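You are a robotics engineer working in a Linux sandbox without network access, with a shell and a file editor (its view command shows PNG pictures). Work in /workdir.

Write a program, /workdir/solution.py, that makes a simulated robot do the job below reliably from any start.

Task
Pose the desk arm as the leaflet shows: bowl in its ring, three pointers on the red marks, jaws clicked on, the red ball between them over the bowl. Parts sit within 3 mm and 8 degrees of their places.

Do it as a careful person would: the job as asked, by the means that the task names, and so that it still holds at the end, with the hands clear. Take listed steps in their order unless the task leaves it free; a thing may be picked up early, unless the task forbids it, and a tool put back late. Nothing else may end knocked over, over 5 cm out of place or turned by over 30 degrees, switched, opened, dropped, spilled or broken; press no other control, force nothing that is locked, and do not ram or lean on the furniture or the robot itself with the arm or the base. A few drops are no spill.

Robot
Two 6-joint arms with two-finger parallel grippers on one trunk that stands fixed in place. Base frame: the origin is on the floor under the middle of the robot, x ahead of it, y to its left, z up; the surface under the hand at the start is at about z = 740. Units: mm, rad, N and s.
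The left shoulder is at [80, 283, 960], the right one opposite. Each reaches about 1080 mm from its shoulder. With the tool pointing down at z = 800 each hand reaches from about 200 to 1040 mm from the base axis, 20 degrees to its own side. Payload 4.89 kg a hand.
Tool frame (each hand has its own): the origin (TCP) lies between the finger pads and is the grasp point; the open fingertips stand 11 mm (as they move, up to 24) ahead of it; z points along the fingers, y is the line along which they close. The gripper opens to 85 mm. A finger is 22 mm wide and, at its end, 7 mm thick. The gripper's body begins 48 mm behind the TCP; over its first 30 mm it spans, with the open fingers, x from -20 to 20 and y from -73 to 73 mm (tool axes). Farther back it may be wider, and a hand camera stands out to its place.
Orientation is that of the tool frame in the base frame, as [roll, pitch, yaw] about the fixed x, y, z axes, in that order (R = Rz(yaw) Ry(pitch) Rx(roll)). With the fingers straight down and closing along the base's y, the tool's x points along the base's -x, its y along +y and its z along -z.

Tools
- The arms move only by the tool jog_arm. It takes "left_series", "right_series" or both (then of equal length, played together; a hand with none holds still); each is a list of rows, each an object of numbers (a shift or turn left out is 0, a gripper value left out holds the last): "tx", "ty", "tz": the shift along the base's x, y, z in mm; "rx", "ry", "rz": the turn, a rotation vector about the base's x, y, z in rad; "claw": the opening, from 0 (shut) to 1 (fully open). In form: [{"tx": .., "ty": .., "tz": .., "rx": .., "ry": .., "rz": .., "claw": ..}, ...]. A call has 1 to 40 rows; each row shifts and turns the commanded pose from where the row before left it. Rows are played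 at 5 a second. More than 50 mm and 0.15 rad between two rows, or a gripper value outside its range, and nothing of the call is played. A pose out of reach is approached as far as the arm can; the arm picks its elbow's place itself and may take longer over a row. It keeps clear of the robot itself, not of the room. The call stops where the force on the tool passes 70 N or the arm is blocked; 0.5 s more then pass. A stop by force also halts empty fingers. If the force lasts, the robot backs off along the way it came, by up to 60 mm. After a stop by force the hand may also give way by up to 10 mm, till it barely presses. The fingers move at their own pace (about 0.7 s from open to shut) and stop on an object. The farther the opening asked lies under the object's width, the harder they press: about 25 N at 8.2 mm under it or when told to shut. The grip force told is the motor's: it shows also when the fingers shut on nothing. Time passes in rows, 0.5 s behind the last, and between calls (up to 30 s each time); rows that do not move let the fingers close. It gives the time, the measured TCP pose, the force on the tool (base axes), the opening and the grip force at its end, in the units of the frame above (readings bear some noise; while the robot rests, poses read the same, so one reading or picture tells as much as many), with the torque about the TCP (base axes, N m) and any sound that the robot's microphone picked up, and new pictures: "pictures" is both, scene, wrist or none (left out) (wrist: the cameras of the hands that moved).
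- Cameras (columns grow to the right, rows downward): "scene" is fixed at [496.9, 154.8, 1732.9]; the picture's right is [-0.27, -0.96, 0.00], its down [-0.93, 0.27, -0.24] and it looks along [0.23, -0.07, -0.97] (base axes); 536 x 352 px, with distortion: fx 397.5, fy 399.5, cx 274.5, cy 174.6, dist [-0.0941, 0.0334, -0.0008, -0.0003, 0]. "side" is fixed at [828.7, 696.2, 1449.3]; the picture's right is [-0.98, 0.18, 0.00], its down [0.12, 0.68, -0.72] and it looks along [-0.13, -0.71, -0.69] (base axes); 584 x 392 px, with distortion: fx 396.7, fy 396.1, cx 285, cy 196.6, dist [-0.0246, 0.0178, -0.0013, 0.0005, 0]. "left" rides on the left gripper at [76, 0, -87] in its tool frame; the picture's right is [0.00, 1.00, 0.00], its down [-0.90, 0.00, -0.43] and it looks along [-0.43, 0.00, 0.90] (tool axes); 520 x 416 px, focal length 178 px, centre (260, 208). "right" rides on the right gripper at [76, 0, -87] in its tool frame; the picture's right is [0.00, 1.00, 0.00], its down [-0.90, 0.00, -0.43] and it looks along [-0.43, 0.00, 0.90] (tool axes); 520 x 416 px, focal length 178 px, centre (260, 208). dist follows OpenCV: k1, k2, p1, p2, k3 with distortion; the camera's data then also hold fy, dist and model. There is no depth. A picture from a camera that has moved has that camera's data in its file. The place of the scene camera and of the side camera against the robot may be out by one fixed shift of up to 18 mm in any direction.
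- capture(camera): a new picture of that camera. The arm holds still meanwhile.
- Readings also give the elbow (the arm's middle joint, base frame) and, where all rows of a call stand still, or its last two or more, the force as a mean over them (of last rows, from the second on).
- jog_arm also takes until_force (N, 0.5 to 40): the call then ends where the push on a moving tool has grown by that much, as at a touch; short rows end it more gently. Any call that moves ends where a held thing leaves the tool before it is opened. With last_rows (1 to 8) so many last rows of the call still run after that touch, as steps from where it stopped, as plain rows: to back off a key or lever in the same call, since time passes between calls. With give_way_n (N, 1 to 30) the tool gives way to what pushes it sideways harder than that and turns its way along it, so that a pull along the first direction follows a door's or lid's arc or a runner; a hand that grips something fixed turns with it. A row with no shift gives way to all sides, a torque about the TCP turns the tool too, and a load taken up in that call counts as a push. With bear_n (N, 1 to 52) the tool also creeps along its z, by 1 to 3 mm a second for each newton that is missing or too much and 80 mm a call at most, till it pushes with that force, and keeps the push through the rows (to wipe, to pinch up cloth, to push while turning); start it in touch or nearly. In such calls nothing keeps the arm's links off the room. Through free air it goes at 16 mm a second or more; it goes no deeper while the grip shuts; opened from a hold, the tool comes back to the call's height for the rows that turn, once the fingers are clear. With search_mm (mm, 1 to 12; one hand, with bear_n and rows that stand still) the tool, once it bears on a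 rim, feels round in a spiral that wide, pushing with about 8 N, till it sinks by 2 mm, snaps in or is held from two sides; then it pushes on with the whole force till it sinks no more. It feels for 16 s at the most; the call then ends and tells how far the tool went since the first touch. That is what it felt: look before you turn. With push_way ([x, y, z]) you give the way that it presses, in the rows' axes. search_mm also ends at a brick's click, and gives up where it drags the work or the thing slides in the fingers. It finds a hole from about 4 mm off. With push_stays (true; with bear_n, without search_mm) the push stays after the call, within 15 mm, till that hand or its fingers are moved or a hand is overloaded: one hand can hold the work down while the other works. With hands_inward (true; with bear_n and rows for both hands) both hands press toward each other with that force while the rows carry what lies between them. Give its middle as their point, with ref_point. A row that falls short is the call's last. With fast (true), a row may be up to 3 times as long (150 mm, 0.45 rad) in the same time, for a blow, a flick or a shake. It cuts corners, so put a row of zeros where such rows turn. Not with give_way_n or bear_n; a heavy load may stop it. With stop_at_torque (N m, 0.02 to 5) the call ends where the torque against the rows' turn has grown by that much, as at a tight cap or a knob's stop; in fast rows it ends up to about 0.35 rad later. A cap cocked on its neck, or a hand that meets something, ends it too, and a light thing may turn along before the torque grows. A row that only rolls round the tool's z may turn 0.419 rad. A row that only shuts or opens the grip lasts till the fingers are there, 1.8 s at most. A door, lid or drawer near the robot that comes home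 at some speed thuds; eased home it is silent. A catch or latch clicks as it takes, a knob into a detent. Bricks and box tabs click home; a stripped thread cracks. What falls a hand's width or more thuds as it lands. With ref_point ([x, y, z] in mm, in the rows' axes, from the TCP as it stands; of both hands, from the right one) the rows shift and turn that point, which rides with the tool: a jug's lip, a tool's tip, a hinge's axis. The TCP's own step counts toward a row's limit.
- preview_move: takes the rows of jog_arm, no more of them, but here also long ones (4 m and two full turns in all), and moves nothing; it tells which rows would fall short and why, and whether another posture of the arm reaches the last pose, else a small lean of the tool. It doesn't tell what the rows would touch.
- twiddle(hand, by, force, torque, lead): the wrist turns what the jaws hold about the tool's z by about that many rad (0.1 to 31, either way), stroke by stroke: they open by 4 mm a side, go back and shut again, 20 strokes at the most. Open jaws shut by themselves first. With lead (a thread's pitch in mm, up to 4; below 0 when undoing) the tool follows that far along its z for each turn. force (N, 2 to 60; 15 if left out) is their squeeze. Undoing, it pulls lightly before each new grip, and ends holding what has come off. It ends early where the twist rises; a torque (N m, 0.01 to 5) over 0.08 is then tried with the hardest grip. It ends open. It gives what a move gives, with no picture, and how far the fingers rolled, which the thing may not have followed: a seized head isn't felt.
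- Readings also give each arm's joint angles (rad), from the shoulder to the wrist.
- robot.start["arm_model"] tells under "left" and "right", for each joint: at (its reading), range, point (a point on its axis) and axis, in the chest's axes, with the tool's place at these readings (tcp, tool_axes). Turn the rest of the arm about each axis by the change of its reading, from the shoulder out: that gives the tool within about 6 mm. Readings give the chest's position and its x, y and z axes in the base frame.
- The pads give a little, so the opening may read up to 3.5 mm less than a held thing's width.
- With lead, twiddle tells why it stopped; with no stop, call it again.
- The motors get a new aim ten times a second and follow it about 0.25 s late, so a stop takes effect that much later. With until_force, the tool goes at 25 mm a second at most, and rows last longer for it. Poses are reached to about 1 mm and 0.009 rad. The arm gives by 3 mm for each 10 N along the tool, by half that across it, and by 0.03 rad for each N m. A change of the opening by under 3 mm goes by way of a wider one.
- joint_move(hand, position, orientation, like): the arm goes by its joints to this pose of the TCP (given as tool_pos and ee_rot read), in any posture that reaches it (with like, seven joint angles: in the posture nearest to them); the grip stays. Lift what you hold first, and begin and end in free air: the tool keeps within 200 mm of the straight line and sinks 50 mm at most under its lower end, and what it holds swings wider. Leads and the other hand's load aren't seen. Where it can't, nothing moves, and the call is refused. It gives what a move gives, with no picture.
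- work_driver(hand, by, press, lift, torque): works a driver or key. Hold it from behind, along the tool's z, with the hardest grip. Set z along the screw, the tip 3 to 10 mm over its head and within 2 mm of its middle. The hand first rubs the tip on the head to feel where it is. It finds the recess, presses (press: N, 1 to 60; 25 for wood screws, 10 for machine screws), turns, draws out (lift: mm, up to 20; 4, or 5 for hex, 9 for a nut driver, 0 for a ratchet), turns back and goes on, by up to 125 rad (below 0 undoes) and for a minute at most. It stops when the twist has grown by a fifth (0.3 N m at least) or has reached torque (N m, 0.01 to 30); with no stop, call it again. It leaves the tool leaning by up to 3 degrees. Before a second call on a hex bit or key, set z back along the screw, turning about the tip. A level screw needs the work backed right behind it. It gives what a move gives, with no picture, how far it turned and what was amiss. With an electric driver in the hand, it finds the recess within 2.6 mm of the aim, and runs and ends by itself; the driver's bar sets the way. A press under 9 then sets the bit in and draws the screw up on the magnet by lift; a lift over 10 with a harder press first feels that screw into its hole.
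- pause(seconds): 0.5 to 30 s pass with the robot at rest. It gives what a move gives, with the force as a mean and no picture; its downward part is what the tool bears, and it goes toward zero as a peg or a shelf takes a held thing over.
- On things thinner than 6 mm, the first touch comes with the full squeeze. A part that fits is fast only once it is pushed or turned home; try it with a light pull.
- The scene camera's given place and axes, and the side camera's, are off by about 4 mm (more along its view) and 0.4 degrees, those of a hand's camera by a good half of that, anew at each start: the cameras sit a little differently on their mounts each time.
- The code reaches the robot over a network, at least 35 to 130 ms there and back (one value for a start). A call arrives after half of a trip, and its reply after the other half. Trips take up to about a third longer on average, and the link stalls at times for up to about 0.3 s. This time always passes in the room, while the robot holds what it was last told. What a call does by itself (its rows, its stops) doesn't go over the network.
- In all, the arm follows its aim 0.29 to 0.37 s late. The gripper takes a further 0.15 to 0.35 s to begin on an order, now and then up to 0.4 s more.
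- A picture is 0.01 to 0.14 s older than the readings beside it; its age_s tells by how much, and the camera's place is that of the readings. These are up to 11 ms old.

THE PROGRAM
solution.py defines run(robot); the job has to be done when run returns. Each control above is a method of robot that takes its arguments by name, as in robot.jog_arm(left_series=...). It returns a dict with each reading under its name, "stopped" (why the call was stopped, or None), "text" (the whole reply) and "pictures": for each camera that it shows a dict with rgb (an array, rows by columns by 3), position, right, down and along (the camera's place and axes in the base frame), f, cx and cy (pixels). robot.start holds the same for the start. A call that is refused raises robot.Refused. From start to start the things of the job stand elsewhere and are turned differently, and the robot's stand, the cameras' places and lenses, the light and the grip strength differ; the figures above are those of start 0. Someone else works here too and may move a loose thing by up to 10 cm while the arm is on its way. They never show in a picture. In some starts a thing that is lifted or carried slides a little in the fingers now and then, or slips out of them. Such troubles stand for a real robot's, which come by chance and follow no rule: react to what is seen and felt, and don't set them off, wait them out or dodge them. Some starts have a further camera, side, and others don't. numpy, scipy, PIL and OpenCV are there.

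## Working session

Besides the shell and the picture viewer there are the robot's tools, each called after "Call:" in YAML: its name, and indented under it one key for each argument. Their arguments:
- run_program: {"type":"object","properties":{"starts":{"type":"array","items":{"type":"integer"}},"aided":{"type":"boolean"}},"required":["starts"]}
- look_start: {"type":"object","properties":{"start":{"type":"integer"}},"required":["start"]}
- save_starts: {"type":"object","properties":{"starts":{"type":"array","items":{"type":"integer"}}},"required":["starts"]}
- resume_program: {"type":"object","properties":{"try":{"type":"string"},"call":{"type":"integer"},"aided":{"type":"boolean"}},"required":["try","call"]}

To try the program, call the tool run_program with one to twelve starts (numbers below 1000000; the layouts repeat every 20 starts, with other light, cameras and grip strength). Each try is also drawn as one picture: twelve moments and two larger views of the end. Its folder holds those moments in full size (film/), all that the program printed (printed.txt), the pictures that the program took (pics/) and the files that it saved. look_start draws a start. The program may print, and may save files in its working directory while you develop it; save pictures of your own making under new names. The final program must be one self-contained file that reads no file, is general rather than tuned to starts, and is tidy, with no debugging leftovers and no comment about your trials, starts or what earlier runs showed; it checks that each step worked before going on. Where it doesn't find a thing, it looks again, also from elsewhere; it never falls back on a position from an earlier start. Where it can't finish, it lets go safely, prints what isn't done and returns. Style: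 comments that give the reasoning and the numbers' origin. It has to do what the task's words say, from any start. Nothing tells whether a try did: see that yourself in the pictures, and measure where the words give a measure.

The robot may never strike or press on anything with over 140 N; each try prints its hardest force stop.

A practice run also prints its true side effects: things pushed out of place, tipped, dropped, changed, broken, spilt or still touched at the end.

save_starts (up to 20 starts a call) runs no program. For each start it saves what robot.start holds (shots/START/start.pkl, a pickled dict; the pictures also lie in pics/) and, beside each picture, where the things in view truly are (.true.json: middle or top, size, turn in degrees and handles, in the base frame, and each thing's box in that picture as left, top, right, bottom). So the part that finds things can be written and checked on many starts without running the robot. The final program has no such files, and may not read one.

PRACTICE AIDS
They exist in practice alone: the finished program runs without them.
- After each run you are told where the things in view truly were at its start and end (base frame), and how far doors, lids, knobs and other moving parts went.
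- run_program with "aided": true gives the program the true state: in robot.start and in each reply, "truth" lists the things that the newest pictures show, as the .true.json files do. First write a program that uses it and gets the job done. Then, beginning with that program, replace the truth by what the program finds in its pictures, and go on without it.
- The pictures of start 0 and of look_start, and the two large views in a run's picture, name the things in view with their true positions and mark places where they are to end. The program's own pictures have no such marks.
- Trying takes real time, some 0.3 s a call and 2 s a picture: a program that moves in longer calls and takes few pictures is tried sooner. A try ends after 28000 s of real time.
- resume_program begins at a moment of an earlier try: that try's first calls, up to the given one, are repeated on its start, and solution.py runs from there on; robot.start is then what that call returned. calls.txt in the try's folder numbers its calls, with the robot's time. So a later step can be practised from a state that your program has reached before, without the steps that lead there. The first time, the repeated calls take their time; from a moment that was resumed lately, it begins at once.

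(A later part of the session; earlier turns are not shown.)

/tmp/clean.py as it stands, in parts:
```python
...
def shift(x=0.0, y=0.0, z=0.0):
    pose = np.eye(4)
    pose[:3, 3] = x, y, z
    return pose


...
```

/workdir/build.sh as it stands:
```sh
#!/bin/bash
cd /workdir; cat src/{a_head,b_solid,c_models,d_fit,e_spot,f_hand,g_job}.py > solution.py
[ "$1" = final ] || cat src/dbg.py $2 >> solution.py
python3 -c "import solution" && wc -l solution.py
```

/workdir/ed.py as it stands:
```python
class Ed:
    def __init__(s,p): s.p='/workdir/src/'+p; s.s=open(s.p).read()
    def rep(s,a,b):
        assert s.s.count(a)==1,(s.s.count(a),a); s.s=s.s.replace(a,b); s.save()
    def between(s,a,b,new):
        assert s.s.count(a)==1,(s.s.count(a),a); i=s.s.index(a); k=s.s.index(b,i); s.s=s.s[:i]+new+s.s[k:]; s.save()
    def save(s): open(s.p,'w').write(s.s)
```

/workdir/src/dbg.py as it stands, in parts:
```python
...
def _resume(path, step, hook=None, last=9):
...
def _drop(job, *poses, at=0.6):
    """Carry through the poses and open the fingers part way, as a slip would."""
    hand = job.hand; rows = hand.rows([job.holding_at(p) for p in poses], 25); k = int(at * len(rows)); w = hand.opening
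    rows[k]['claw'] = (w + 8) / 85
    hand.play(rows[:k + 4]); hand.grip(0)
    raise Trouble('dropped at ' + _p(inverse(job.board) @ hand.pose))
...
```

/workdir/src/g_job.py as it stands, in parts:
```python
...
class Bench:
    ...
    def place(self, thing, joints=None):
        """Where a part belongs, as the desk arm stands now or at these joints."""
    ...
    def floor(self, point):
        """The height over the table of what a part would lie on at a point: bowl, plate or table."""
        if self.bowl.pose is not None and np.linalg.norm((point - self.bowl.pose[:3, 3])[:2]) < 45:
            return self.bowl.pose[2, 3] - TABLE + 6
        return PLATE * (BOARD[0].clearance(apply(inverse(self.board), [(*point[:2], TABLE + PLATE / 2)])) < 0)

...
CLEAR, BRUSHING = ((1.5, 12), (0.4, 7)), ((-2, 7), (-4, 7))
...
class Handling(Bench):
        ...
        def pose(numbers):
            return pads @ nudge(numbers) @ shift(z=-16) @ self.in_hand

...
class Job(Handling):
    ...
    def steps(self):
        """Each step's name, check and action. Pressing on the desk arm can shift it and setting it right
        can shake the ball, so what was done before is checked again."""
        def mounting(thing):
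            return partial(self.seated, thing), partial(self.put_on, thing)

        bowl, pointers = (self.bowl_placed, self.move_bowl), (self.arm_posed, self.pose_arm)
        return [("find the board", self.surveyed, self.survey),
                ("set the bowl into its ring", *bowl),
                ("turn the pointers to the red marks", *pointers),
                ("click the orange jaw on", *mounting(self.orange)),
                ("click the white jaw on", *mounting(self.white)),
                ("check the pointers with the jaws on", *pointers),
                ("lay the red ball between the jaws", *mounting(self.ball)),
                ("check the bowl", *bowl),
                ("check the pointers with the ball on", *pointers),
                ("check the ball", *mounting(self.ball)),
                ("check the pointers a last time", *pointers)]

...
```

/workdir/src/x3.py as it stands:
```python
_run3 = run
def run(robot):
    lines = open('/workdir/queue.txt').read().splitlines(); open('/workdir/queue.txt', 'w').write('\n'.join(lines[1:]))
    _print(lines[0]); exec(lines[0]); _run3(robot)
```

Call:
resume_program:
  try: "043_start317"
  call: 210
  aided: true

```text
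start 317: the program ran to its end; ended at 530 s after 111 calls; force stops 0; side effects: none; picture: runs/053_start317/film.png
truly, at the start (base frame, mm): target bowl middle [833.0, -326.0, 778.0], turned -110.0 degrees; red trial ball middle [915.0, 205.0, 758.0], turned 90.0 degrees; orange jaw middle [773.0, 174.0, 748.0], turned 100.0 degrees; white jaw middle [831.0, 186.0, 748.0], turned 109.0 degrees; arm turntable middle [814.0, -155.0, 794.0], turned to -30.0 degrees (shut -60.0, open 75.0); upper arm link middle [851.0, -91.0, 810.0], turned to -0.0 degrees (shut -5.0, open 100.0); forearm link middle [892.0, -21.0, 809.0], turned to 0.0 degrees (shut -20.0, open 90.0); green trial ball middle [915.0, 255.0, 758.0], turned 90.0 degrees; yellow trial ball middle [915.0, 155.0, 758.0], turned 90.0 degrees; green bus lead middle [803.0, 500.0, 743.0]
truly, at the end (base frame, mm): target bowl middle [765.0, 40.0, 786.0], turned -114.0 degrees; red trial ball middle [915.0, 205.0, 758.0], turned 90.0 degrees; orange jaw middle [752.0, 15.0, 881.0], turned 135.0 degrees; white jaw middle [831.0, 186.0, 748.0], turned 109.0 degrees
truly, parts that move: arm turntable turns from -60 (shut) to 75 (open) degrees: -30 at the start, -30 to 15.7 on the way, 14.9 at the end; upper arm link turns from -5 (shut) to 100 (open) degrees: -0 at the start, -0.1 to 45.5 on the way, 44.9 at the end; forearm link turns from -20 (shut) to 90 (open) degrees: 0 at the start, -2.2 to 45 on the way, 45 at the end
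_resume('043_start317/s210.pkl', 3, lambda job: _drop(job, job.place(job.held) @ shift(35, -10, 22), at=0.99), 4)
[3] Trouble (hook): dropped at [-59.97 183.09 184.67] rpy [179.8  -0.7 105.8]
[111] real 259 cpu 16 pics 17
```

Call:
resume_program:
  try: "043_start317"
  call: 210
  aided: true

```text
start 317: the program ran to its end; ended at 824 s after 295 calls; force stops 0; side effects: none; picture: runs/054_start317/film.png
truly, at the start (base frame, mm): target bowl middle [833.0, -326.0, 778.0], turned -110.0 degrees; red trial ball middle [915.0, 205.0, 758.0], turned 90.0 degrees; orange jaw middle [773.0, 174.0, 748.0], turned 100.0 degrees; white jaw middle [831.0, 186.0, 748.0], turned 109.0 degrees; arm turntable middle [814.0, -155.0, 794.0], turned to -30.0 degrees (shut -60.0, open 75.0); upper arm link middle [851.0, -91.0, 810.0], turned to -0.0 degrees (shut -5.0, open 100.0); forearm link middle [892.0, -21.0, 809.0], turned to 0.0 degrees (shut -20.0, open 90.0); green trial ball middle [915.0, 255.0, 758.0], turned 90.0 degrees; yellow trial ball middle [915.0, 155.0, 758.0], turned 90.0 degrees; green bus lead middle [803.0, 500.0, 743.0]
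truly, at the end (base frame, mm): target bowl middle [763.0, 37.0, 786.0], turned -112.0 degrees; red trial ball middle [915.0, 205.0, 758.0], turned 90.0 degrees; orange jaw middle [752.0, 15.0, 880.0], turned 135.0 degrees; white jaw middle [831.0, 186.0, 748.0], turned 109.0 degrees
truly, parts that move: arm turntable turns from -60 (shut) to 75 (open) degrees: -30 at the start, -30.3 to 15.4 on the way, 14.8 at the end; upper arm link turns from -5 (shut) to 100 (open) degrees: -0 at the start, -0 to 45.2 on the way, 44.6 at the end; forearm link turns from -20 (shut) to 90 (open) degrees: 0 at the start, 0 to 45.1 on the way, 45.1 at the end
_resume('043_start317/s210.pkl', 3, lambda job: _drop(job, job.place(job.held) @ shift(45, 15, 22), at=0.99), 4)
[3] Trouble (hook): dropped at [-86.67 186.32 185.07] rpy [179.7  -0.4 105.4]
[295] real 404 cpu 45 pics 46
```

Call:
resume_program:
  try: "043_start317"
  call: 210
  aided: true

```text
start 317: the program ran to its end; ended at 758 s after 260 calls; force stops 0; side effects: none; picture: runs/055_start317/film.png
truly, at the start (base frame, mm): target bowl middle [833.0, -326.0, 778.0], turned -110.0 degrees; red trial ball middle [915.0, 205.0, 758.0], turned 90.0 degrees; orange jaw middle [773.0, 174.0, 748.0], turned 100.0 degrees; white jaw middle [831.0, 186.0, 748.0], turned 109.0 degrees; arm turntable middle [814.0, -155.0, 794.0], turned to -30.0 degrees (shut -60.0, open 75.0); upper arm link middle [851.0, -91.0, 810.0], turned to -0.0 degrees (shut -5.0, open 100.0); forearm link middle [892.0, -21.0, 809.0], turned to 0.0 degrees (shut -20.0, open 90.0); green trial ball middle [915.0, 255.0, 758.0], turned 90.0 degrees; yellow trial ball middle [915.0, 155.0, 758.0], turned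 90.0 degrees; green bus lead middle [803.0, 500.0, 743.0]
truly, at the end (base frame, mm): target bowl middle [766.0, 38.0, 786.0], turned -113.0 degrees; red trial ball middle [915.0, 205.0, 758.0], turned 90.0 degrees; orange jaw middle [749.0, 14.0, 881.0], turned 136.0 degrees; white jaw middle [831.0, 186.0, 748.0], turned 109.0 degrees
truly, parts that move: arm turntable turns from -60 (shut) to 75 (open) degrees: -30 at the start, -30 to 16 on the way, 16 at the end; upper arm link turns from -5 (shut) to 100 (open) degrees: -0 at the start, -0 to 45.2 on the way, 44.8 at the end; forearm link turns from -20 (shut) to 90 (open) degrees: 0 at the start, 0 to 44.9 on the way, 44.9 at the end
_resume('043_start317/s210.pkl', 3, lambda job: _drop(job, job.place(job.held) @ shift(28, -25, 22), at=0.99), 4)
[3] Trouble (hook): dropped at [-43.27 180.66 184.47] rpy [-179.9   -0.8  105.7]
[260] real 338 cpu 42 pics 44
```

Call:
resume_program:
  try: "043_start317"
  call: 174
  aided: true

```text
start 317: the program ran to its end; ended at 327 s after 18 calls; force stops 0; side effects: none; picture: runs/056_start317/film.png
truly, at the start (base frame, mm): target bowl middle [833.0, -326.0, 778.0], turned -110.0 degrees; red trial ball middle [915.0, 205.0, 758.0], turned 90.0 degrees; orange jaw middle [773.0, 174.0, 748.0], turned 100.0 degrees; white jaw middle [831.0, 186.0, 748.0], turned 109.0 degrees; arm turntable middle [814.0, -155.0, 794.0], turned to -30.0 degrees (shut -60.0, open 75.0); upper arm link middle [851.0, -91.0, 810.0], turned to -0.0 degrees (shut -5.0, open 100.0); forearm link middle [892.0, -21.0, 809.0], turned to 0.0 degrees (shut -20.0, open 90.0); green trial ball middle [915.0, 255.0, 758.0], turned 90.0 degrees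; yellow trial ball middle [915.0, 155.0, 758.0], turned 90.0 degrees; green bus lead middle [803.0, 500.0, 743.0]
truly, at the end (base frame, mm): target bowl middle [765.0, 37.0, 786.0], turned -112.0 degrees; red trial ball middle [915.0, 205.0, 758.0], turned 90.0 degrees; orange jaw middle [773.0, 174.0, 748.0], turned 100.0 degrees; white jaw middle [831.0, 186.0, 748.0], turned 109.0 degrees
truly, parts that move: arm turntable turns from -60 (shut) to 75 (open) degrees: -30 at the start, -30 to 15.7 on the way, 14.8 at the end; upper arm link turns from -5 (shut) to 100 (open) degrees: -0 at the start, -0.1 to 45.5 on the way, 45.2 at the end; forearm link turns from -20 (shut) to 90 (open) degrees: 0 at the start, -2.2 to 44.8 on the way, 44.8 at the end
_resume('043_start317/s174.pkl', 2, lambda job: (setattr(job, 'joints', np.array([-20., 70, 10])), setattr(job, 'measured_by', None), job.look_at_arm(290), _print(job.joints)), 3)
[14.88 44.83 44.3 ]
[18] real 202 cpu 19 pics 4
```

```bash
cd /workdir; python3 - <<'E'
from ed import Ed
g=Ed('g_job.py')
g.rep('''                ("check the pointers with the jaws on", *pointers),
''','''                ("check the bowl with the jaws on", *bowl),
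                ("check the pointers with the jaws on", *pointers),
''')
g.rep('''("check the bowl", *bowl)''','''("check the bowl with the ball on", *bowl)''')
g.rep('''        """Each step's name, check and action. Pressing on the desk arm can shift it and setting it right
        can shake the ball, so what was done before is checked again."""''','''        """Each step's name, check and action. Pressing on the desk arm can shift it, setting it right can shake
        the ball, and fetching a fallen part can push the bowl; so what was done before is checked again."""''')
E
cat >> src/dbg.py <<'E'
def _brush(dx, dy):
    def hook(job):
        aside = job.set_aside
        job.set_aside = lambda t, m=CLEAR: (m is BRUSHING or job.floor(t.pose[:3, 3]) < 10) and aside(t, m)
        _drop(job, job.place(job.held) @ shift(dx, dy, 22), at=0.99)
    return hook
E
./build.sh dev src/x3.py; cat > queue.txt <<'E'
_resume('043_start317/s210.pkl', 3, _brush(45, 15), 12)
_resume('043_start317/s210.pkl', 3, _brush(28, -25), 12)
_resume('043_start317/s210.pkl', 3, _brush(38, -8), 12)
E
for r in 053 054 055; do grep -E "pick|set_aside" runs/${r}_start317/log.txt | cut -c1-120 | uniq | tr '\n' ';'; echo; done
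```

```text
1506 solution.py
[26 t387] pick orange jaw  NONE;[38 t412] pick orange jaw  [38.38 -0.35 25.05] rpy [-180.   -15.   179.8] op 6.3;[56 t441] set_aside orange jaw True ;[71 t465] pick orange jaw  [-0.11  0.11 30.83] rpy [-179.9   14.5   -0.2] op 17.8;
[28 t386] pick orange jaw  NONE;[28 t386] set_aside orange jaw False ;[86 t478] pick orange jaw  NONE;[96 t493] pick orange jaw  [-14.59   0.79  15.59] rpy [ 4.1 -0.1  0.3] op 18.2;[116 t526] set_aside orange jaw True ;[187 t637] pick orange jaw  [-3.24 23.77  5.72] rpy [ 37.5  -0.1 -90.2] op 68.0;[203 t664] set_aside orange jaw True ;[221 t706] pick orange jaw  [-4.28 24.06 19.89] rpy [127.2  -0.  -90.1] op 68.0;[236 t731] set_aside orange jaw True ;[254 t762] pick orange jaw  [-0.31  0.23 31.17] rpy [179.8  14.9   0. ] op 18.0;
[26 t394] pick orange jaw  NONE;[26 t394] set_aside orange jaw False ;[84 t483] pick orange jaw  NONE;[93 t500] pick orange jaw  [-38.21  -7.94  23.43] rpy [-89.6  -0.2   0.1] op 15.8;[108 t525] set_aside orange jaw True ;[186 t639] pick orange jaw  [ 2.78 24.16 19.7 ] rpy [-127.4   -0.1  -90. ] op 68.0;[204 t670] set_aside orange jaw True ;[222 t697] pick orange jaw  [-0.54  1.14 31.65] rpy [-179.9   14.8   -0.1] op 18.1;
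```

Call:
resume_program:
  try: "043_start317"
  call: 210
  aided: true

```text
start 317: the program ran to its end; ended at 967 s after 398 calls; force stops 0; side effects: none; picture: runs/057_start317/film.png
truly, at the start (base frame, mm): target bowl middle [833.0, -326.0, 778.0], turned -110.0 degrees; red trial ball middle [915.0, 205.0, 758.0], turned 90.0 degrees; orange jaw middle [773.0, 174.0, 748.0], turned 100.0 degrees; white jaw middle [831.0, 186.0, 748.0], turned 109.0 degrees; arm turntable middle [814.0, -155.0, 794.0], turned to -30.0 degrees (shut -60.0, open 75.0); upper arm link middle [851.0, -91.0, 810.0], turned to -0.0 degrees (shut -5.0, open 100.0); forearm link middle [892.0, -21.0, 809.0], turned to 0.0 degrees (shut -20.0, open 90.0); green trial ball middle [915.0, 255.0, 758.0], turned 90.0 degrees; yellow trial ball middle [915.0, 155.0, 758.0], turned 90.0 degrees; green bus lead middle [803.0, 500.0, 743.0]
truly, at the end (base frame, mm): target bowl middle [766.0, 37.0, 786.0], turned -112.0 degrees; red trial ball middle [764.0, 37.0, 889.0], turned 105.0 degrees; orange jaw middle [751.0, 15.0, 881.0], turned 135.0 degrees; white jaw middle [785.0, 23.0, 881.0], turned 135.0 degrees
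truly, parts that move: arm turntable turns from -60 (shut) to 75 (open) degrees: -30 at the start, -30.1 to 15.4 on the way, 15 at the end; upper arm link turns from -5 (shut) to 100 (open) degrees: -0 at the start, -0 to 45.2 on the way, 45 at the end; forearm link turns from -20 (shut) to 90 (open) degrees: 0 at the start, 0 to 45.4 on the way, 45.3 at the end
_resume('043_start317/s210.pkl', 3, _brush(45, 15), 12)
[3] Trouble (hook): dropped at [-86.47 186.42 184.97] rpy [179.7  -0.4 105.4]
[398] real 494 cpu 55 pics 71
```

Call:
resume_program:
  try: "043_start317"
  call: 210
  aided: true

```text
start 317: the program ran to its end; ended at 1284 s after 555 calls; force stops 0; side effects: none; picture: runs/058_start317/film.png
truly, at the start (base frame, mm): target bowl middle [833.0, -326.0, 778.0], turned -110.0 degrees; red trial ball middle [915.0, 205.0, 758.0], turned 90.0 degrees; orange jaw middle [773.0, 174.0, 748.0], turned 100.0 degrees; white jaw middle [831.0, 186.0, 748.0], turned 109.0 degrees; arm turntable middle [814.0, -155.0, 794.0], turned to -30.0 degrees (shut -60.0, open 75.0); upper arm link middle [851.0, -91.0, 810.0], turned to -0.0 degrees (shut -5.0, open 100.0); forearm link middle [892.0, -21.0, 809.0], turned to 0.0 degrees (shut -20.0, open 90.0); green trial ball middle [915.0, 255.0, 758.0], turned 90.0 degrees; yellow trial ball middle [915.0, 155.0, 758.0], turned 90.0 degrees; green bus lead middle [803.0, 500.0, 743.0]
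truly, at the end (base frame, mm): target bowl middle [764.0, 37.0, 786.0], turned -114.0 degrees; red trial ball middle [764.0, 37.0, 889.0], turned 105.0 degrees; orange jaw middle [752.0, 15.0, 882.0], turned 134.0 degrees; white jaw middle [786.0, 23.0, 882.0], turned 135.0 degrees
truly, parts that move: arm turntable turns from -60 (shut) to 75 (open) degrees: -30 at the start, -30.4 to 15.9 on the way, 14.9 at the end; upper arm link turns from -5 (shut) to 100 (open) degrees: -0 at the start, -0 to 45.2 on the way, 45.1 at the end; forearm link turns from -20 (shut) to 90 (open) degrees: 0 at the start, 0 to 45.4 on the way, 45.2 at the end
_resume('043_start317/s210.pkl', 3, _brush(28, -25), 12)
[3] Trouble (hook): dropped at [-43.28 180.56 184.47] rpy [-179.9   -0.8  105.9]
[555] real 760 cpu 146 pics 97
```

Call:
resume_program:
  try: "043_start317"
  call: 210
  aided: true

```text
start 317: the program ran to its end; ended at 988 s after 417 calls; force stops 0; side effects: none; picture: runs/059_start317/film.png
truly, at the start (base frame, mm): target bowl middle [833.0, -326.0, 778.0], turned -110.0 degrees; red trial ball middle [915.0, 205.0, 758.0], turned 90.0 degrees; orange jaw middle [773.0, 174.0, 748.0], turned 100.0 degrees; white jaw middle [831.0, 186.0, 748.0], turned 109.0 degrees; arm turntable middle [814.0, -155.0, 794.0], turned to -30.0 degrees (shut -60.0, open 75.0); upper arm link middle [851.0, -91.0, 810.0], turned to -0.0 degrees (shut -5.0, open 100.0); forearm link middle [892.0, -21.0, 809.0], turned to 0.0 degrees (shut -20.0, open 90.0); green trial ball middle [915.0, 255.0, 758.0], turned 90.0 degrees; yellow trial ball middle [915.0, 155.0, 758.0], turned 90.0 degrees; green bus lead middle [803.0, 500.0, 743.0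]
truly, at the end (base frame, mm): target bowl middle [765.0, 37.0, 786.0], turned -112.0 degrees; red trial ball middle [763.0, 37.0, 889.0], turned 105.0 degrees; orange jaw middle [751.0, 14.0, 882.0], turned 135.0 degrees; white jaw middle [785.0, 22.0, 882.0], turned 135.0 degrees
truly, parts that move: arm turntable turns from -60 (shut) to 75 (open) degrees: -30 at the start, -30 to 15.7 on the way, 15.1 at the end; upper arm link turns from -5 (shut) to 100 (open) degrees: -0 at the start, -0 to 45.3 on the way, 45.2 at the end; forearm link turns from -20 (shut) to 90 (open) degrees: 0 at the start, 0 to 45.2 on the way, 45.2 at the end
_resume('043_start317/s210.pkl', 3, _brush(38, -8), 12)
[3] Trouble (hook): dropped at [-62.07 185.69 184.67] rpy [179.7  -0.6 105.7]
[417] real 451 cpu 60 pics 75
```

```bash
cd /workdir; ls; ls old runs | tail -40; wc -l src/*; cat build.sh; cat sm.sh; cat lg.sh
```

```text
D1.pkl
D2.pkl
D3.pkl
D4.pkl
D5.pkl
J1.pkl
build.sh
dev.py
ed.py
geo.py
ik.py
lg.sh
log.txt
mont.py
old
pics
pm.py
queue.txt
runs
shots
sm.sh
solution.py
src
start0
t1.py
t10.py
t11.py
t12.py
t13.py
t14.py
t15.py
t16.py
t17.py
t18.py
t19.py
t2.py
t20.py
t21.py
t22.py
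t23.py
t24.py
t25.py
t26.py
t27.py
t28.py
t29.py
t3.py
t30.py
t31.py
t32.py
t33.py
t34.py
t35.py
t36.py
t37.py
t38.py
t39.py
t4.py
t40.py
t5.py
t6.py
t7.py
t8.py
t9.py
v
vt.py
044_start1002
044_start1003
044_start1004
044_start1005
044_start1006
044_start1007
044_start1008
044_start1009
045_start1010
045_start1011
045_start1012
045_start1013
045_start1014
045_start1015
045_start1016
045_start1017
045_start1018
045_start1019
046_start1012
046_start1017
047_start1017
047_start301
047_start311
047_start317
047_start341
047_start351
047_start352
047_start357
048_start317
049_start317
050_start317
051_start317
052_start317
053_start317
054_start317
055_start317
056_start317
057_start317
058_start317
059_start317
   86 src/a_head.py
   90 src/b_solid.py
  104 src/c_models.py
  155 src/d_fit.py
  124 src/dbg.py
   67 src/e_spot.py
  155 src/f_hand.py
  721 src/g_job.py
   10 src/x1.py
    1 src/x2.py
    4 src/x3.py
 1517 total
#!/bin/bash
cd /workdir; cat src/{a_head,b_solid,c_models,d_fit,e_spot,f_hand,g_job}.py > solution.py
[ "$1" = final ] || cat src/dbg.py $2 >> solution.py
python3 -c "import solution" && wc -l solution.py
#!/bin/bash
# one line per run: troubles and unusual events
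for d in "$@"; do echo "$d $(tail -1 $d/log.txt | cut -d' ' -f1,2) oor=$(grep -c 'out of reach' $d/log.txt) pose=$(grep -c 'STATE pose_arm' $d/log.txt) aside=$(grep -c set_aside $d/log.txt) $(grep -h 'Trouble\|Not done\|thud' $d/log.txt | cut -c1-110 | head -5 | tr '\n' ';')"; done
#!/bin/bash
grep -v "^\[[0-9]* t[0-9]*\]  *\[" $1/log.txt | grep -vE "fit (examine|check_|read_j)|STATE|\] (bring|put_on|check_hold) " | sed -E 's/\| rel [^|]*\|/|/' | uniq | cut -c1-${2:-170}
```

```bash
cd /workdir; cp -r src old/src_015; cat src/a_head.py src/f_hand.py
```

```text
"""Pose the desk arm as its leaflet shows.

The steps keep the leaflet's order: bowl into its ring; upper arm, forearm and turntable to their red
marks; both jaws onto their posts; the red ball onto the jaws' pegs.

Things are found roughly by colour in pictures from the hand cameras, and then exactly by fitting the
edges of a solid model to those pictures. The same fit calibrates the cameras on the fixed board,
measures what the fingers hold, and checks each step. Lengths are in mm, angles in degrees, poses are
4x4 matrices in the base frame.
"""
import contextlib
import itertools
from collections import namedtuple
from functools import lru_cache, partial
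from operator import itemgetter

import cv2
import numpy as np
from scipy.spatial import ConvexHull, cKDTree
from scipy.spatial.transform import Rotation

X, Y, Z = np.eye(3)


class Trouble(Exception):
    """A step did not work out; the message says why."""


# ---------------------------------------------------------------- geometry

def unit(v):
    return np.asarray(v, float) / np.linalg.norm(v)


def shift(x=0.0, y=0.0, z=0.0):
    pose = np.eye(4)
    pose[:3, 3] = x, y, z
    return pose


def turn(axis, degrees=1.0):
    pose = np.eye(4)
    pose[:3, :3] = Rotation.from_rotvec(np.radians(degrees) * np.asarray(axis, float)).as_matrix()
    return pose


def nudge(six):
    """A small change of pose: three shifts and a rotation vector in degrees."""
    return shift(*six[:3]) @ turn(six[3:])


def inverse(pose):
    return np.linalg.inv(pose)


def apply(pose, points):
    return np.asarray(points, float) @ pose[:3, :3].T + pose[:3, 3]


def heading(vector):
    return np.degrees(np.arctan2(vector[1], vector[0]))


def angle_between(a, b):
    return np.degrees(np.arccos(np.clip(unit(a) @ unit(b), -1, 1)))


def wrap(degrees):
    return (degrees + 180) % 360 - 180


def rotation_between(a, b):
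    """The rotation vector, in rad, that turns pose a as b is turned."""
    return Rotation.from_matrix(b[:3, :3] @ a[:3, :3].T).as_rotvec()


def gap(a, b):
    """Distance and angle between two poses."""
    return np.linalg.norm(a[:3, 3] - b[:3, 3]), np.degrees(np.linalg.norm(rotation_between(a, b)))


def moved_to(pose, point):
    """The same orientation at another point."""
    return shift(*point - pose[:3, 3]) @ pose


# ---------------------------------------------------------------- the robot's hands

DOWN = turn(Y, 180)            # fingers down, closing along y, the camera on the robot's side
CAMERA = (76, 0, -87)          # the hand camera in the tool frame
FULL_OPENING = 85
SHIFTS, TURNS = ("tx", "ty", "tz"), ("rx", "ry", "rz")


def tool_pose(point, yaw=0.0, lean=0.0):
    """Fingers down at a point, the camera looking along yaw; lean tips the fingers that way too."""
    return shift(*point) @ turn(Z, yaw) @ turn(Y, -lean) @ DOWN


def pinch(point, width, yaw=0.0, lean=0.0):
    """The tool pose whose fingertips end at a point when they hold something of this width."""
    return tool_pose(point, yaw, lean) @ shift(z=-fingertip(width))


def viewpoint(target, yaw, lean, distance):
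    """The tool pose whose camera is `distance` from the target and has it clear of the fingers."""
    return tool_pose(target, yaw, lean) @ shift(z=-distance) @ shift(*np.negative(CAMERA))


class Link:
    """The robot and its latest readings; not every reply brings all of them."""

    def __init__(self, robot):
        self.robot, self.readings, self.heard = robot, dict(robot.start), ""

    def call(self, control, **arguments):
        try:
            reply = getattr(self.robot, control)(**arguments)
        except self.robot.Refused as refusal:
            raise Trouble(f"{control} was refused: {refusal}") from None
        self.readings.update(reply)
        self.heard += "".join(line for line in reply["text"].splitlines() if line.startswith("heard"))
        return reply


class Hand:
    """One of the robot's arms, with its gripper and camera."""

    def __init__(self, link, side):
        self.link, self.side = link, side
        self.sign = 1 if side == "left" else -1
        # The arm's plane stands about 140 mm outside the given shoulder, as the elbow's readings show.
        self.shoulder = np.array([60, 420 * self.sign, 960])
        self.mount = np.zeros(6)       # the camera's calibration, shared with all its views
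        self.board = None              # where this hand finds the board; the hands differ by a millimetre

    def reading(self, name):
        return np.array(self.link.readings[f"{self.side}_{name}"], float)

    @property
    def pose(self):
        pose = shift(*self.reading("tool_pos"))
        pose[:3, :3] = Rotation.from_euler("xyz", self.reading("ee_rot")).as_matrix()
        return pose

    @property
    def opening(self):
        return float(self.reading("opening"))

    def roll(self, pose):
        """The turn about the vertical, counted without passing the wrist's stop behind the hand."""
        middle = -20 * self.sign
        (a, b), (c, d) = (pose @ inverse(DOWN))[:2, :2]
        return middle + wrap(heading((a + d, c - b)) - middle)

    def arm(self, pose):
        """The line from the shoulder to the wrist, for the tool at this pose."""
        return apply(pose, (0, 0, -WRIST_LENGTH)) - self.shoulder

    def shape(self, pose, opening):
        """The hand at a pose as a scene. The wrist's housings lie toward the shoulder, however the tool rolls."""
        wrist = pose @ shift(z=-WRIST_LENGTH)
        across = unit(np.cross(Z, self.arm(pose)))
        back = unit(np.cross(across, pose[:3, 2]))
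        wrist[:3, :3] = np.column_stack([back, across, np.cross(back, across)])
        return [(gripper(round(opening, 1)) + MOUNTING, pose), (WRIST, wrist)]

    def stages(self, way, step, degrees):
        """Poses at most `step` mm and `degrees` apart on the straight lines through a list of poses."""
        stages = way[:1]
        for start, goal in zip(way, way[1:]):
            roll = self.roll(goal) - self.roll(start)
            tilt = np.degrees(rotation_between(start, turn(Z, -roll) @ goal))
            count = 1 + int(max(gap(start, goal)[0] / step, (abs(roll) + np.linalg.norm(tilt)) / degrees))
            stages += [moved_to(turn(Z, roll * t) @ turn(tilt, t) @ start, (1 - t) * start[:3, 3] + t * goal[:3, 3])
                       for t in np.linspace(0, 1, count + 1)[1:]]
        return stages

    def rows(self, poses, step, degrees=7.5):
        """Rows that lead from here through the poses; a row may have 50 mm and 8.6 degrees at most."""
        stages = self.stages([self.pose, *poses], step, degrees)
        return [dict(zip(SHIFTS + TURNS, map(float, np.r_[b[:3, 3] - a[:3, 3], rotation_between(a, b)])))
                for a, b in zip(stages, stages[1:])]

    def play(self, rows, **options):
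        """Play rows, and two still ones so that the readings settle. Returns why it stopped, if it did."""
        rows = rows + [{}, {}]
        for first in range(0, len(rows), 40):
            reply = self.link.call("jog_arm", **{f"{self.side}_series": rows[first:first + 40]}, **options)
            if reply["stopped"]:
                return reply["stopped"]
        return None

    def move(self, *poses, step=40, **options):
        """Go through the poses in straight lines, and check that the hand has arrived."""
        stopped = self.play(self.rows(poses, step), **options)
        distance, angle = gap(self.pose, poses[-1])
        if stopped or distance > 12 or angle > 5:
            raise Trouble(f"the {self.side} hand ended {distance:.0f} mm from its aim: {stopped or 'out of reach'}")

    def slide(self, way, **options):
        """One small shift. Returns why it stopped, if it did."""
        return self.play([dict(zip(SHIFTS, map(float, way)))], **options)

    def settle(self, pose, within=0.4):
        """Take out the millimetre or so that friction in the robot's joints leaves after a move."""
        for _ in range(5):
            miss = pose[:3, 3] - self.pose[:3, 3]
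            if np.linalg.norm(miss) < within:
                return
            self.slide(0.7 * miss)

    def raised(self, pose, height, slant):
        """The pose raised to a height over the table, if it is lower, and drawn in by `slant` times the rise."""
        rise = max(0, TABLE + height - pose[2, 3])
        return shift(*slant * rise * unit((self.shoulder - pose[:3, 3])[:2]), rise) @ pose

    def reaches(self, *poses):
        """The preview passes poses that the stretched arm misses by a centimetre, so ask for 18 mm more."""
        farther = [shift(*18 * unit(self.arm(pose))) @ pose for pose in poses]
        try:
            reply = self.link.call("preview_move", **{f"{self.side}_series": self.rows(farther, 400, 60)})
        except Trouble:
            return False
        return "every row is in reach" in reply["text"]

    def grip(self, opening):
        """Open to this width, or with 0 squeeze. Returns the width that the fingers stopped at."""
        self.play([{"claw": opening / FULL_OPENING}])
        return self.opening

    def force(self):
        """The force on the resting tool as a mean, since one reading has 0.5 N of noise."""
        self.play([{}] * 4)
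        return self.reading("force")

    def look(self):
        picture = self.link.call("capture", camera=self.side)["pictures"][self.side]
        return View(picture, self.pose, self.opening, self.mount)
```

```bash
cd /workdir; sed -n 1,380p src/g_job.py
```

```text
# ---------------------------------------------------------------- what is known of the bench

# Camera yaw and lean for a close look at a part, in the order of choice.
LOOKS = ((0, 30), (-90, 0), (0, 0), (60, 30), (-90, 30), (90, 0), (-45, 15), (0, 18), (-75, 18), (150, 0),
         (-150, 0), (-150, 30), (120, 30))


class Bench:
    """The board, the desk arm and the loose parts, and the ways of looking at them."""

    def __init__(self, robot):
        self.link = Link(robot)
        self.left, self.right = Hand(self.link, "left"), Hand(self.link, "right")
        self.hand = self.right
        # On the colour circle the bowl's blue is at 225 degrees, orange at 22 and red at 355.
        # Tipped over, the bowl lies on its wall, which slopes by 27 degrees at the height of its weight.
        self.bowl = Thing("bowl", BOWL, tint(225, 20), (1,), 70, resting(BOWL, np.eye(4), turn(Y, 63)), yaw_step=10,
                          pitch=3, turns=(1, 1, 0), shell=BOWL_SHELL)
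        self.orange = Thing("orange jaw", jaw(-1), tint(22, 12), (1, 0, 1, 0, 0), 16, jaw_rests(-1), yaw_step=6)
        self.white = Thing("white jaw", jaw(1), paleness, (1, 0, 1, -0.2, -0.2), 16, jaw_rests(1), yaw_step=6)
        self.ball = Thing("red ball", BALL, tint(355, 12), (1,), 17, [shift(z=BALL_RADIUS)], turns=(0, 0, 0))
        self.joints = FOLDED.copy()
        self.measured_by = None    # the hand that has measured the joints since the desk arm was last touched
        self.riders = set()        # the parts that ride on the forearm
        self.held = None           # the part in the fingers
        self.in_hand = np.eye(4)   # its pose in the tool frame

    @property
    def board(self):
        return self.hand.board

    def place(self, thing, joints=None):
        """Where a part belongs, as the desk arm stands now or at these joints."""
        if thing is self.bowl:
            return self.board @ shift(*RING)
        link = forearm(self.board, self.joints if joints is None else joints)
        if thing is self.ball:
            # Midway between the jaws and their pegs, it rests on the four pegs' corners.
            return link @ shift(SEAT[0] + 42.1, 0, SEAT[2] + 15.4)
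        return link @ shift(*SEAT * (1, 1 if thing is self.orange else -1, 1))

    def parts(self, but=None):
        """The loose parts that have been found and are not in the fingers, as a scene."""
        return [(thing.shell, self.place(thing) if thing in self.riders else thing.pose)
                for thing in (self.bowl, self.orange, self.white, self.ball)
                if thing.pose is not None and thing not in (but, self.held)]

    def scene(self, but=None):
        return [(BOARD, self.board)] + desk_arm(self.board, self.joints) + self.parts(but)

    def room(self, pose, opening, but=None):
        """The gap between the hand at this pose, with what it holds, and everything known."""
        obstacles = self.scene(but) + [(SURROUNDINGS, self.board)]
        load = [(self.held.solids, pose @ self.in_hand)] if self.held else []
        return min(clearance(*piece, obstacles) for piece in self.hand.shape(pose, opening) + load)

    def free(self, way, opening, spare):
        """Whether a way has `spare` mm of room all along, or about as much as at its ends."""
        needed = max(0, min(spare, *(self.room(end, opening) - 1 for end in (way[0], way[-1]))))
        return all(self.room(pose, opening) >= needed for pose in self.hand.stages(way, 20, 10))

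    def route(self, goal, *then):
        """A way up, across and down for the empty hand, or None if that or the poses after it are out of reach.

        Low and slanting ways spare the arm's reach. At 120 mm the fingertips pass over the bowl, at 225
        over the raised desk arm.
        """
        hand = self.hand
        for height, slant in ((120, 0.5), (120, 0), (225, 0.5), (225, 0)):
            way = [hand.raised(pose, height, slant) for pose in (hand.pose, goal)] + [goal]
            if self.board is None or (height, slant) == (225, 0) or self.free([hand.pose] + way, hand.opening, 18):
                return way if hand.reaches(*way[1:], *then) else None

    def park(self):
        """Take the hand up and back to its own side, away from the work and from the other hand."""
        aside = tool_pose((340, 560 * self.hand.sign, TABLE + 290))
        self.hand.move(*self.route(aside) or [self.hand.raised(self.hand.pose, 225, 0.5), aside])

    def look_at(self, target, distances, ways, count, thing=None):
        """Pictures of a point from the first `count` stands that are free; ways are yaws and leans on the board.

        If the point lies on a thing, nothing else may stand in the line of sight.
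        """
        hand, views = self.hand, []
        screens = [(solid, inverse(pose)) for solids, pose in self.scene(thing) for solid in solids if thing]
        for distance, (yaw, lean) in itertools.product(distances, ways):
            if len(views) == count:
                break
            pose = viewpoint(target, heading(self.board[:, 0]) + yaw, lean, distance)
            eye = apply(pose, CAMERA)
            if (not any(solid.hides(apply(back, eye), apply(back, [target])) for solid, back in screens)
                    and all(self.room(shift(z=z) @ pose, hand.opening) > 15 for z in (0, 35, 70, 110))
                    and (way := self.route(pose))):
                hand.move(*way)
                views.append(hand.look())
        return views

    def overviews(self, y):
        """Pictures of the table from high up, one by one; each shows about 550 by 1100 mm of it."""
        for x, aside, lean in ((610, 0, 8), (520, -120, 0), (760, 100, 20), (640, 250, 8), (640, -250, 8)):
            if way := self.route(viewpoint((x, y + aside, TABLE), 0, lean, 480)):
                self.hand.move(*way)
                yield self.hand.look()

    def use(self, hand):
        """Work with this hand from now on; the other one waits out of the way."""
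        if hand is not self.hand:
            self.park()
            self.hand = hand

    def surveyed(self):
        return self.left.board is not None and self.right.board is not None

    def survey(self):
        """Find the board with one more hand. Both do it first, while the board is bare and the desk arm low."""
        known = [] if self.left.board is None else [self.left.board]
        self.use(self.right if known else self.left)
        self.hand.grip(40)
        if not any(map(self.calibrate, itertools.chain(known, self.board_guesses()))):
            raise Trouble("the board was not found")

    def board_guesses(self):
        """Rough poses of the board: a pale plate with a dark ring and dial, anywhere in reach and at any turn."""
        stencil = BOARD[:2] + [slab(circle(41, RING[:2]), (12, 13))]
        plate = Thing("board", stencil, paleness, (1, 0.2, 1), PLATE, yaw_step=3, pitch=4)

        def refine(view, guess):
            numbers, share = fit([view], lambda n: [(BOARD, guess @ shift(*n[:2]) @ turn(Z, n[2]))],
                                 (0, 0, 0), (10, 10, 3), desk_arm(guess, self.joints))
            return guess @ shift(*numbers[:2]) @ turn(Z, numbers[2]), share

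        for view in self.overviews(-30):
            guesses = plate.spot(view, (700, -50), 480, np.eye(4))[:3]
            board, share = best_fit(refine(view, guess) for guess in guesses)
            # From so far off, and before the camera is calibrated, a slightly poorer fit has to do.
            if share > 0.62:
                yield board

    def calibrate(self, guess):
        """Fit the camera's mount, the board and the joints together. Views from all round part the
        mount's sideways error from the board's place; upright and leaning ones its depth from the height."""
        def scene(numbers):
            board = guess @ shift(*numbers[6:9]) @ turn(Z, numbers[9])
            return [(BOARD, board)] + desk_arm(board, numbers[10:])

        hand, middle, share = self.hand, apply(guess, (10, 90, 40)), 0
        stands = ((250, [(0, 0), (0, 12), (0, 24)]), (190, [(-30, 40), (-10, 35), (10, 30)]),
                  (200, [(-110, 5), (-80, 10), (-60, 20), (-100, 25)]),
                  (200, [(110, 5), (80, 10), (60, 20), (100, 25)]), (190, [(45, 35), (20, 35)]))
        hand.board = guess
        try:
            views = [view for distance, ways in stands for view in self.look_at(middle, [distance], ways, 1)]
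        finally:
            hand.board = None
        if len(views) >= 3:
            # The numbers: six for the mount, the board's x, y, z and turn, and the three joints.
            numbers, share = fit(views, scene, np.r_[np.zeros(10), self.joints],
                                 [4] * 3 + [0.5] * 3 + [8, 8, 1, 2] + [3] * 3, (), WIDE,
                                 lambda view, numbers: view.given @ nudge(numbers[:6]))
        if share > GOOD_FIT:
            hand.mount[:], hand.board, self.joints = numbers[:6], scene(numbers)[0][1], numbers[10:]
        return share > GOOD_FIT

    def read_joints(self, views):
        """Fit the joints to the views. If the arm is not near where it should be, search for it link by link."""
        hiding = [(BOARD, self.board)] + self.parts()
        if self.held:
            hiding.append((self.held.solids, self.hand.pose @ self.in_hand))

        def fit_links(count, start):
            return fit(views, lambda n: desk_arm(self.board, n)[:count], start, [5] * 3, hiding, WIDE)

        joints, share = fit_links(3, self.joints)
        if share < GOOD_FIT or np.abs(joints - self.joints).max() > 4:
            # No joint has more than 45 degrees to go, and a wide fit draws in from 4 degrees off.
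            found, offsets = self.joints, sorted(range(-48, 49, 8), key=abs)
            for count, joint in enumerate(np.eye(3), 1):
                fits = [fit_links(count, found + offset * joint) for offset in offsets]
                found, found_share = max(fits, key=SHARE)
            if found_share > max(share, GOOD_FIT):
                joints, share = found, found_share
        if share < 0.6:
            raise Trouble("the desk arm was not made out")
        self.joints = joints

    def look_at_arm(self, distance):
        """The shoulder and elbow show best from the dials' side, the turntable from above."""
        middle, across = apply(forearm(self.board, self.joints), (10, 0, 0)), self.joints[0]
        side = [(across + yaw, lean) for lean in (50, 35) for yaw in (0, -25, 25)]
        top = [(across + yaw * self.hand.sign, lean) for lean in (0, 15, 28) for yaw in (-90, 0, -45)]
        views = (self.look_at(middle, (distance + 10, distance + 50), side, 1)
                 + self.look_at(middle, (distance, distance + 40), top, 1))
        if not views:
            raise Trouble("there is no way to look at the desk arm")
        self.read_joints(views)

    def measure_joints(self):
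        """Measure the desk arm from close by. If it is not made out, first find it from where all of it shows."""
        if self.measured_by is self.hand:
            return
        try:
            self.look_at_arm(170)
        except Trouble:
            self.look_at_arm(290)
            self.look_at_arm(170)
        self.measured_by = self.hand

    def floor(self, point):
        """The height over the table of what a part would lie on at a point: bowl, plate or table."""
        if self.bowl.pose is not None and np.linalg.norm((point - self.bowl.pose[:3, 3])[:2]) < 45:
            return self.bowl.pose[2, 3] - TABLE + 6
        return PLATE * (BOARD[0].clearance(apply(inverse(self.board), [(*point[:2], TABLE + PLATE / 2)])) < 0)

    def spot(self, thing, view, centre, radius, rest):
        """The two likeliest poses of a part in a view, slid along the line of sight onto their floors."""
        poses = []
        for pose in thing.spot(view, centre, radius, rest):
            middle = apply(pose, corners_of(thing.solids).mean(0))
            sight = view.camera[:3, 3] - middle
            # What seems to lie farther off than the leaflet's foot is printed on it.
            if apply(inverse(self.board), middle)[0] < 260:
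                poses.append(shift(*sight * self.floor(middle) / sight[2]) @ pose)
        return poses[:2]

    def fit_thing(self, thing, views, guess, spread, reaches):
        """The pose of a part near a guess, free by `spread` along and about its own axes, and the share."""
        numbers, share = fit(views, lambda n: [(thing.solids, guess @ nudge(n))], np.zeros(6),
                             spread * thing.freedom, self.scene(but=thing), reaches)
        return guess @ nudge(numbers), share

    def examine(self, thing, guess, again=True):
        """Two close looks at where a part is thought to be. Sets its pose, and tells whether it is there."""
        thing.pose = guess
        middle = apply(guess, corners_of(thing.solids).mean(0))
        views = self.look_at(middle + 4 * Z, (240, 300) if thing is self.bowl else (140, 190, 240), LOOKS, 2, thing)
        thing.pose = None
        # The search is 160 mm wide to each side, since the part may have been moved by 100.
        spotted = (pose for rest in thing.rests for view in views[::-1]
                   for pose in self.spot(thing, view, middle, 160, rest))
        starts = itertools.chain([guess], spotted) if len(views) == 2 else ()
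        spread = 6, 6, 4, 4, 4, 6
        pose, share = best_fit(self.fit_thing(thing, views, start, spread, reaches)
                               for start in starts for reaches in (WIDE[1:], NARROW))
        if share > 0.5 and thing in (self.orange, self.white):
            # Rolled by half a turn, a jaw shows the same edges but for its pegs. So both ways fit; the right
            # one does better, by a tenth or so.
            both = pose, pose @ shift(z=16) @ turn(X, 180)
            pose, share = max((self.fit_thing(thing, views, start, spread, NARROW) for start in both), key=SHARE)
        # A doubtful fit, or one far from where the camera was aimed, gets a better look.
        if share > 0.5 and again and (share < GOOD_FIT or gap(pose, guess)[0] > 40):
            return self.examine(thing, pose, again=False)
        if share > GOOD_FIT:
            thing.pose = pose
        return share > GOOD_FIT

    def find(self, thing):
        """Look where a part was last, then where it would have fallen from there, then over the whole table."""
        last, thing.pose = thing.pose, None
        if last is not None:
            fall = last[2, 3] - TABLE - self.floor(last[:3, 3])
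            if self.examine(thing, last) or fall > 50 and self.examine(thing, shift(z=8 - fall) @ last):
                return
        # The search is 900 mm wide; it centres on the board's right end for the bowl, its left one for the rest.
        centre = apply(self.board, (-60, -100 if thing is self.bowl else 250, 0))
        for view in self.overviews(centre[1]):
            if any(self.examine(thing, guess) for guess in self.spot(thing, view, centre, 450, thing.rests[0])):
                return
        raise Trouble(f"the {thing.name} was not found")


# ---------------------------------------------------------------- handling the loose parts

# A way to hold a part: the tool's pose on it, its width between the pads, the pose to bring it to, and by
# how much the width may read otherwise; the pads' give alone makes up to 3.5 mm.
Hold = namedtuple("Hold", "grip width goal slack", defaults=[3.5])
# The room that the hand must have to pick a part up, and the play between the part and the open fingers:
# first with a safe margin, then in a tight corner. Only as a last resort may the hand brush something;
# its model is drawn wide, the light bowl gives way, and the descent stops at a touch.
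CLEAR, BRUSHING = ((1.5, 12), (0.4, 7)), ((-2, 7), (-4, 7))
RETREAT = 50                   # how far the opened hand draws back along its fingers
# In the board's frame: a spot beyond the bowl where a carried jaw has room to turn, and spots to put a part down.
STATION = (-88, 328)
SPOTS = ((-88, 355), (-170, 340), (-10, 355), (-90, 430), (-200, 240), (-180, 430))


class Handling(Bench):
    """Picking parts up, carrying them and setting them down."""

    def __init__(self, robot):
        super().__init__(robot)
        self.trail = []            # the tool poses by which the held part has come

    def check_still_there(self, thing):
        """Someone may have moved the part since it was found."""
        pose, share = self.fit_thing(thing, [self.hand.look()], thing.pose, (1, 1, 0.5, 0.3, 0.3, 1), (4, 2, 2))
        if share < 0.5 or gap(pose, thing.pose)[0] > 2.5:
            raise Trouble(f"the {thing.name} is no longer where it was seen")

    def pick(self, thing, holds, margins=CLEAR):
        """Take a part with the first hold that is free and in reach, here and at its goal. Returns it, or None."""
        hand = self.hand
        # A grip that has failed twice is given up.
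        holds = [hold for hold in holds if sum(max(gap(hold.grip, grip)) < 3 for grip in thing.missed) < 2]
        for (margin, play), hold in itertools.product(margins, holds):
            down, opening = thing.pose @ hold.grip, max(hold.width + play, 26)
            above = down @ shift(z=-45)
            descent = down, down @ shift(z=-20), above, shift(z=40) @ above
            if (all(self.room(pose, opening, but=thing) > margin for pose in descent)
                    and self.room(hold.goal @ hold.grip, hold.width + 7, but=thing) > 0.3
                    and (way := self.route(above, down, hold.goal @ hold.grip @ shift(z=-RETREAT)))):
                break
        else:
            return None
        hand.grip(opening)
        hand.move(*way)
        self.check_still_there(thing)
        thing.missed.append(hold.grip)
        hand.move(down, step=5, until_force=4)
        self.check_still_there(thing)
        hand.settle(down)
        if abs(hand.grip(0) - hold.width) > hold.slack:
            raise Trouble(f"the fingers shut to {hand.opening:.0f} mm on the {thing.name}")
        thing.missed.clear()
        self.held, self.in_hand, self.trail = thing, inverse(hand.pose) @ thing.pose, [hand.pose]
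        return hold

    def check_hold(self):
        """Measure how the part sits in the fingers: it may have slid along the pads or swung between them."""
        thing, view = self.held, self.hand.look()
        if self.hand.opening < 1.5:
            raise Trouble(f"the {thing.name} has left the fingers")
        # It swings about the pads' middle, and its weight draws it mostly out along the fingers.
        pads = self.hand.pose @ shift(z=16)
        starts = [(x, 0, z, 0, 0, 0) for x, z in ((0, 0), (0, 5), (5, 0), (-5, 0), (0, 12))]
        if thing is self.ball:
            spread = 4, 0.5, 4, 0.01, 0.01, 0.01
        else:
            spread = (4, 1, 4, 4, 8, 3) if thing is self.bowl else (4, 0.5, 4, 0.5, 8, 0.5)
            starts += [(0, 0, 0, 0, swing, 0) for swing in (10, -10, 22, -22)]

        def pose(numbers):
            return pads @ nudge(numbers) @ shift(z=-16) @ self.in_hand

        numbers, share = best_fit(fit([view], lambda n: [(thing.solids, pose(n))], start, spread, self.scene(), reaches)
                                  for start in starts for reaches in (WIDE[1:], NARROW))
        if share < GOOD_FIT:
            raise Trouble(f"the {thing.name} does not sit right in the fingers")
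        self.in_hand = inverse(self.hand.pose) @ pose(numbers)

    def holding_at(self, pose):
        """The tool pose that puts the held part at this pose."""
        return pose @ inverse(self.in_hand)

    def carry(self, *poses):
        """Take the held part through these poses, gently: at 125 mm a second."""
        way = [self.holding_at(pose) for pose in poses]
        self.hand.move(*way, step=25)
        self.trail += way

    def bring(self, goal, detours):
        """Carry the held part to a goal as low as there is room, so that it would not fall far.

        It goes by the first free one of the detours (lists of points on the board), and rises at its end.
        """
        hand, start = self.hand, self.hand.pose @ self.in_hand
        bottom = apply(start, corners_of(self.held.solids))[:, 2].min() - TABLE
        # It is drawn out along the fingers, the way that was found free for them.
        upward = hand.pose[:3, 2] / hand.pose[2, 2]
        # These heights pass over the ring, the dial, the bowl and the raised desk arm.
        for height, detour in itertools.product((28, 45, 100, 190), detours):
            lifted = shift(*upward * max(height - bottom, 16)) @ start
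            points = [apply(self.board, (x, y, 0)) for x, y in detour]
            way = [lifted] + [moved_to(goal, (x, y, lifted[2, 3])) for x, y, _ in points]
            way += [moved_to(goal, (*way[-1][:2, 3], max(goal[2, 3], lifted[2, 3]))), goal]
            tools = [self.holding_at(pose) for pose in way]
            if self.free(tools, hand.opening, 8) and hand.reaches(*tools):
                return self.carry(*way)
        raise Trouble(f"there is no free way for the {self.held.name}")

    def hover(self, pose, height):
```

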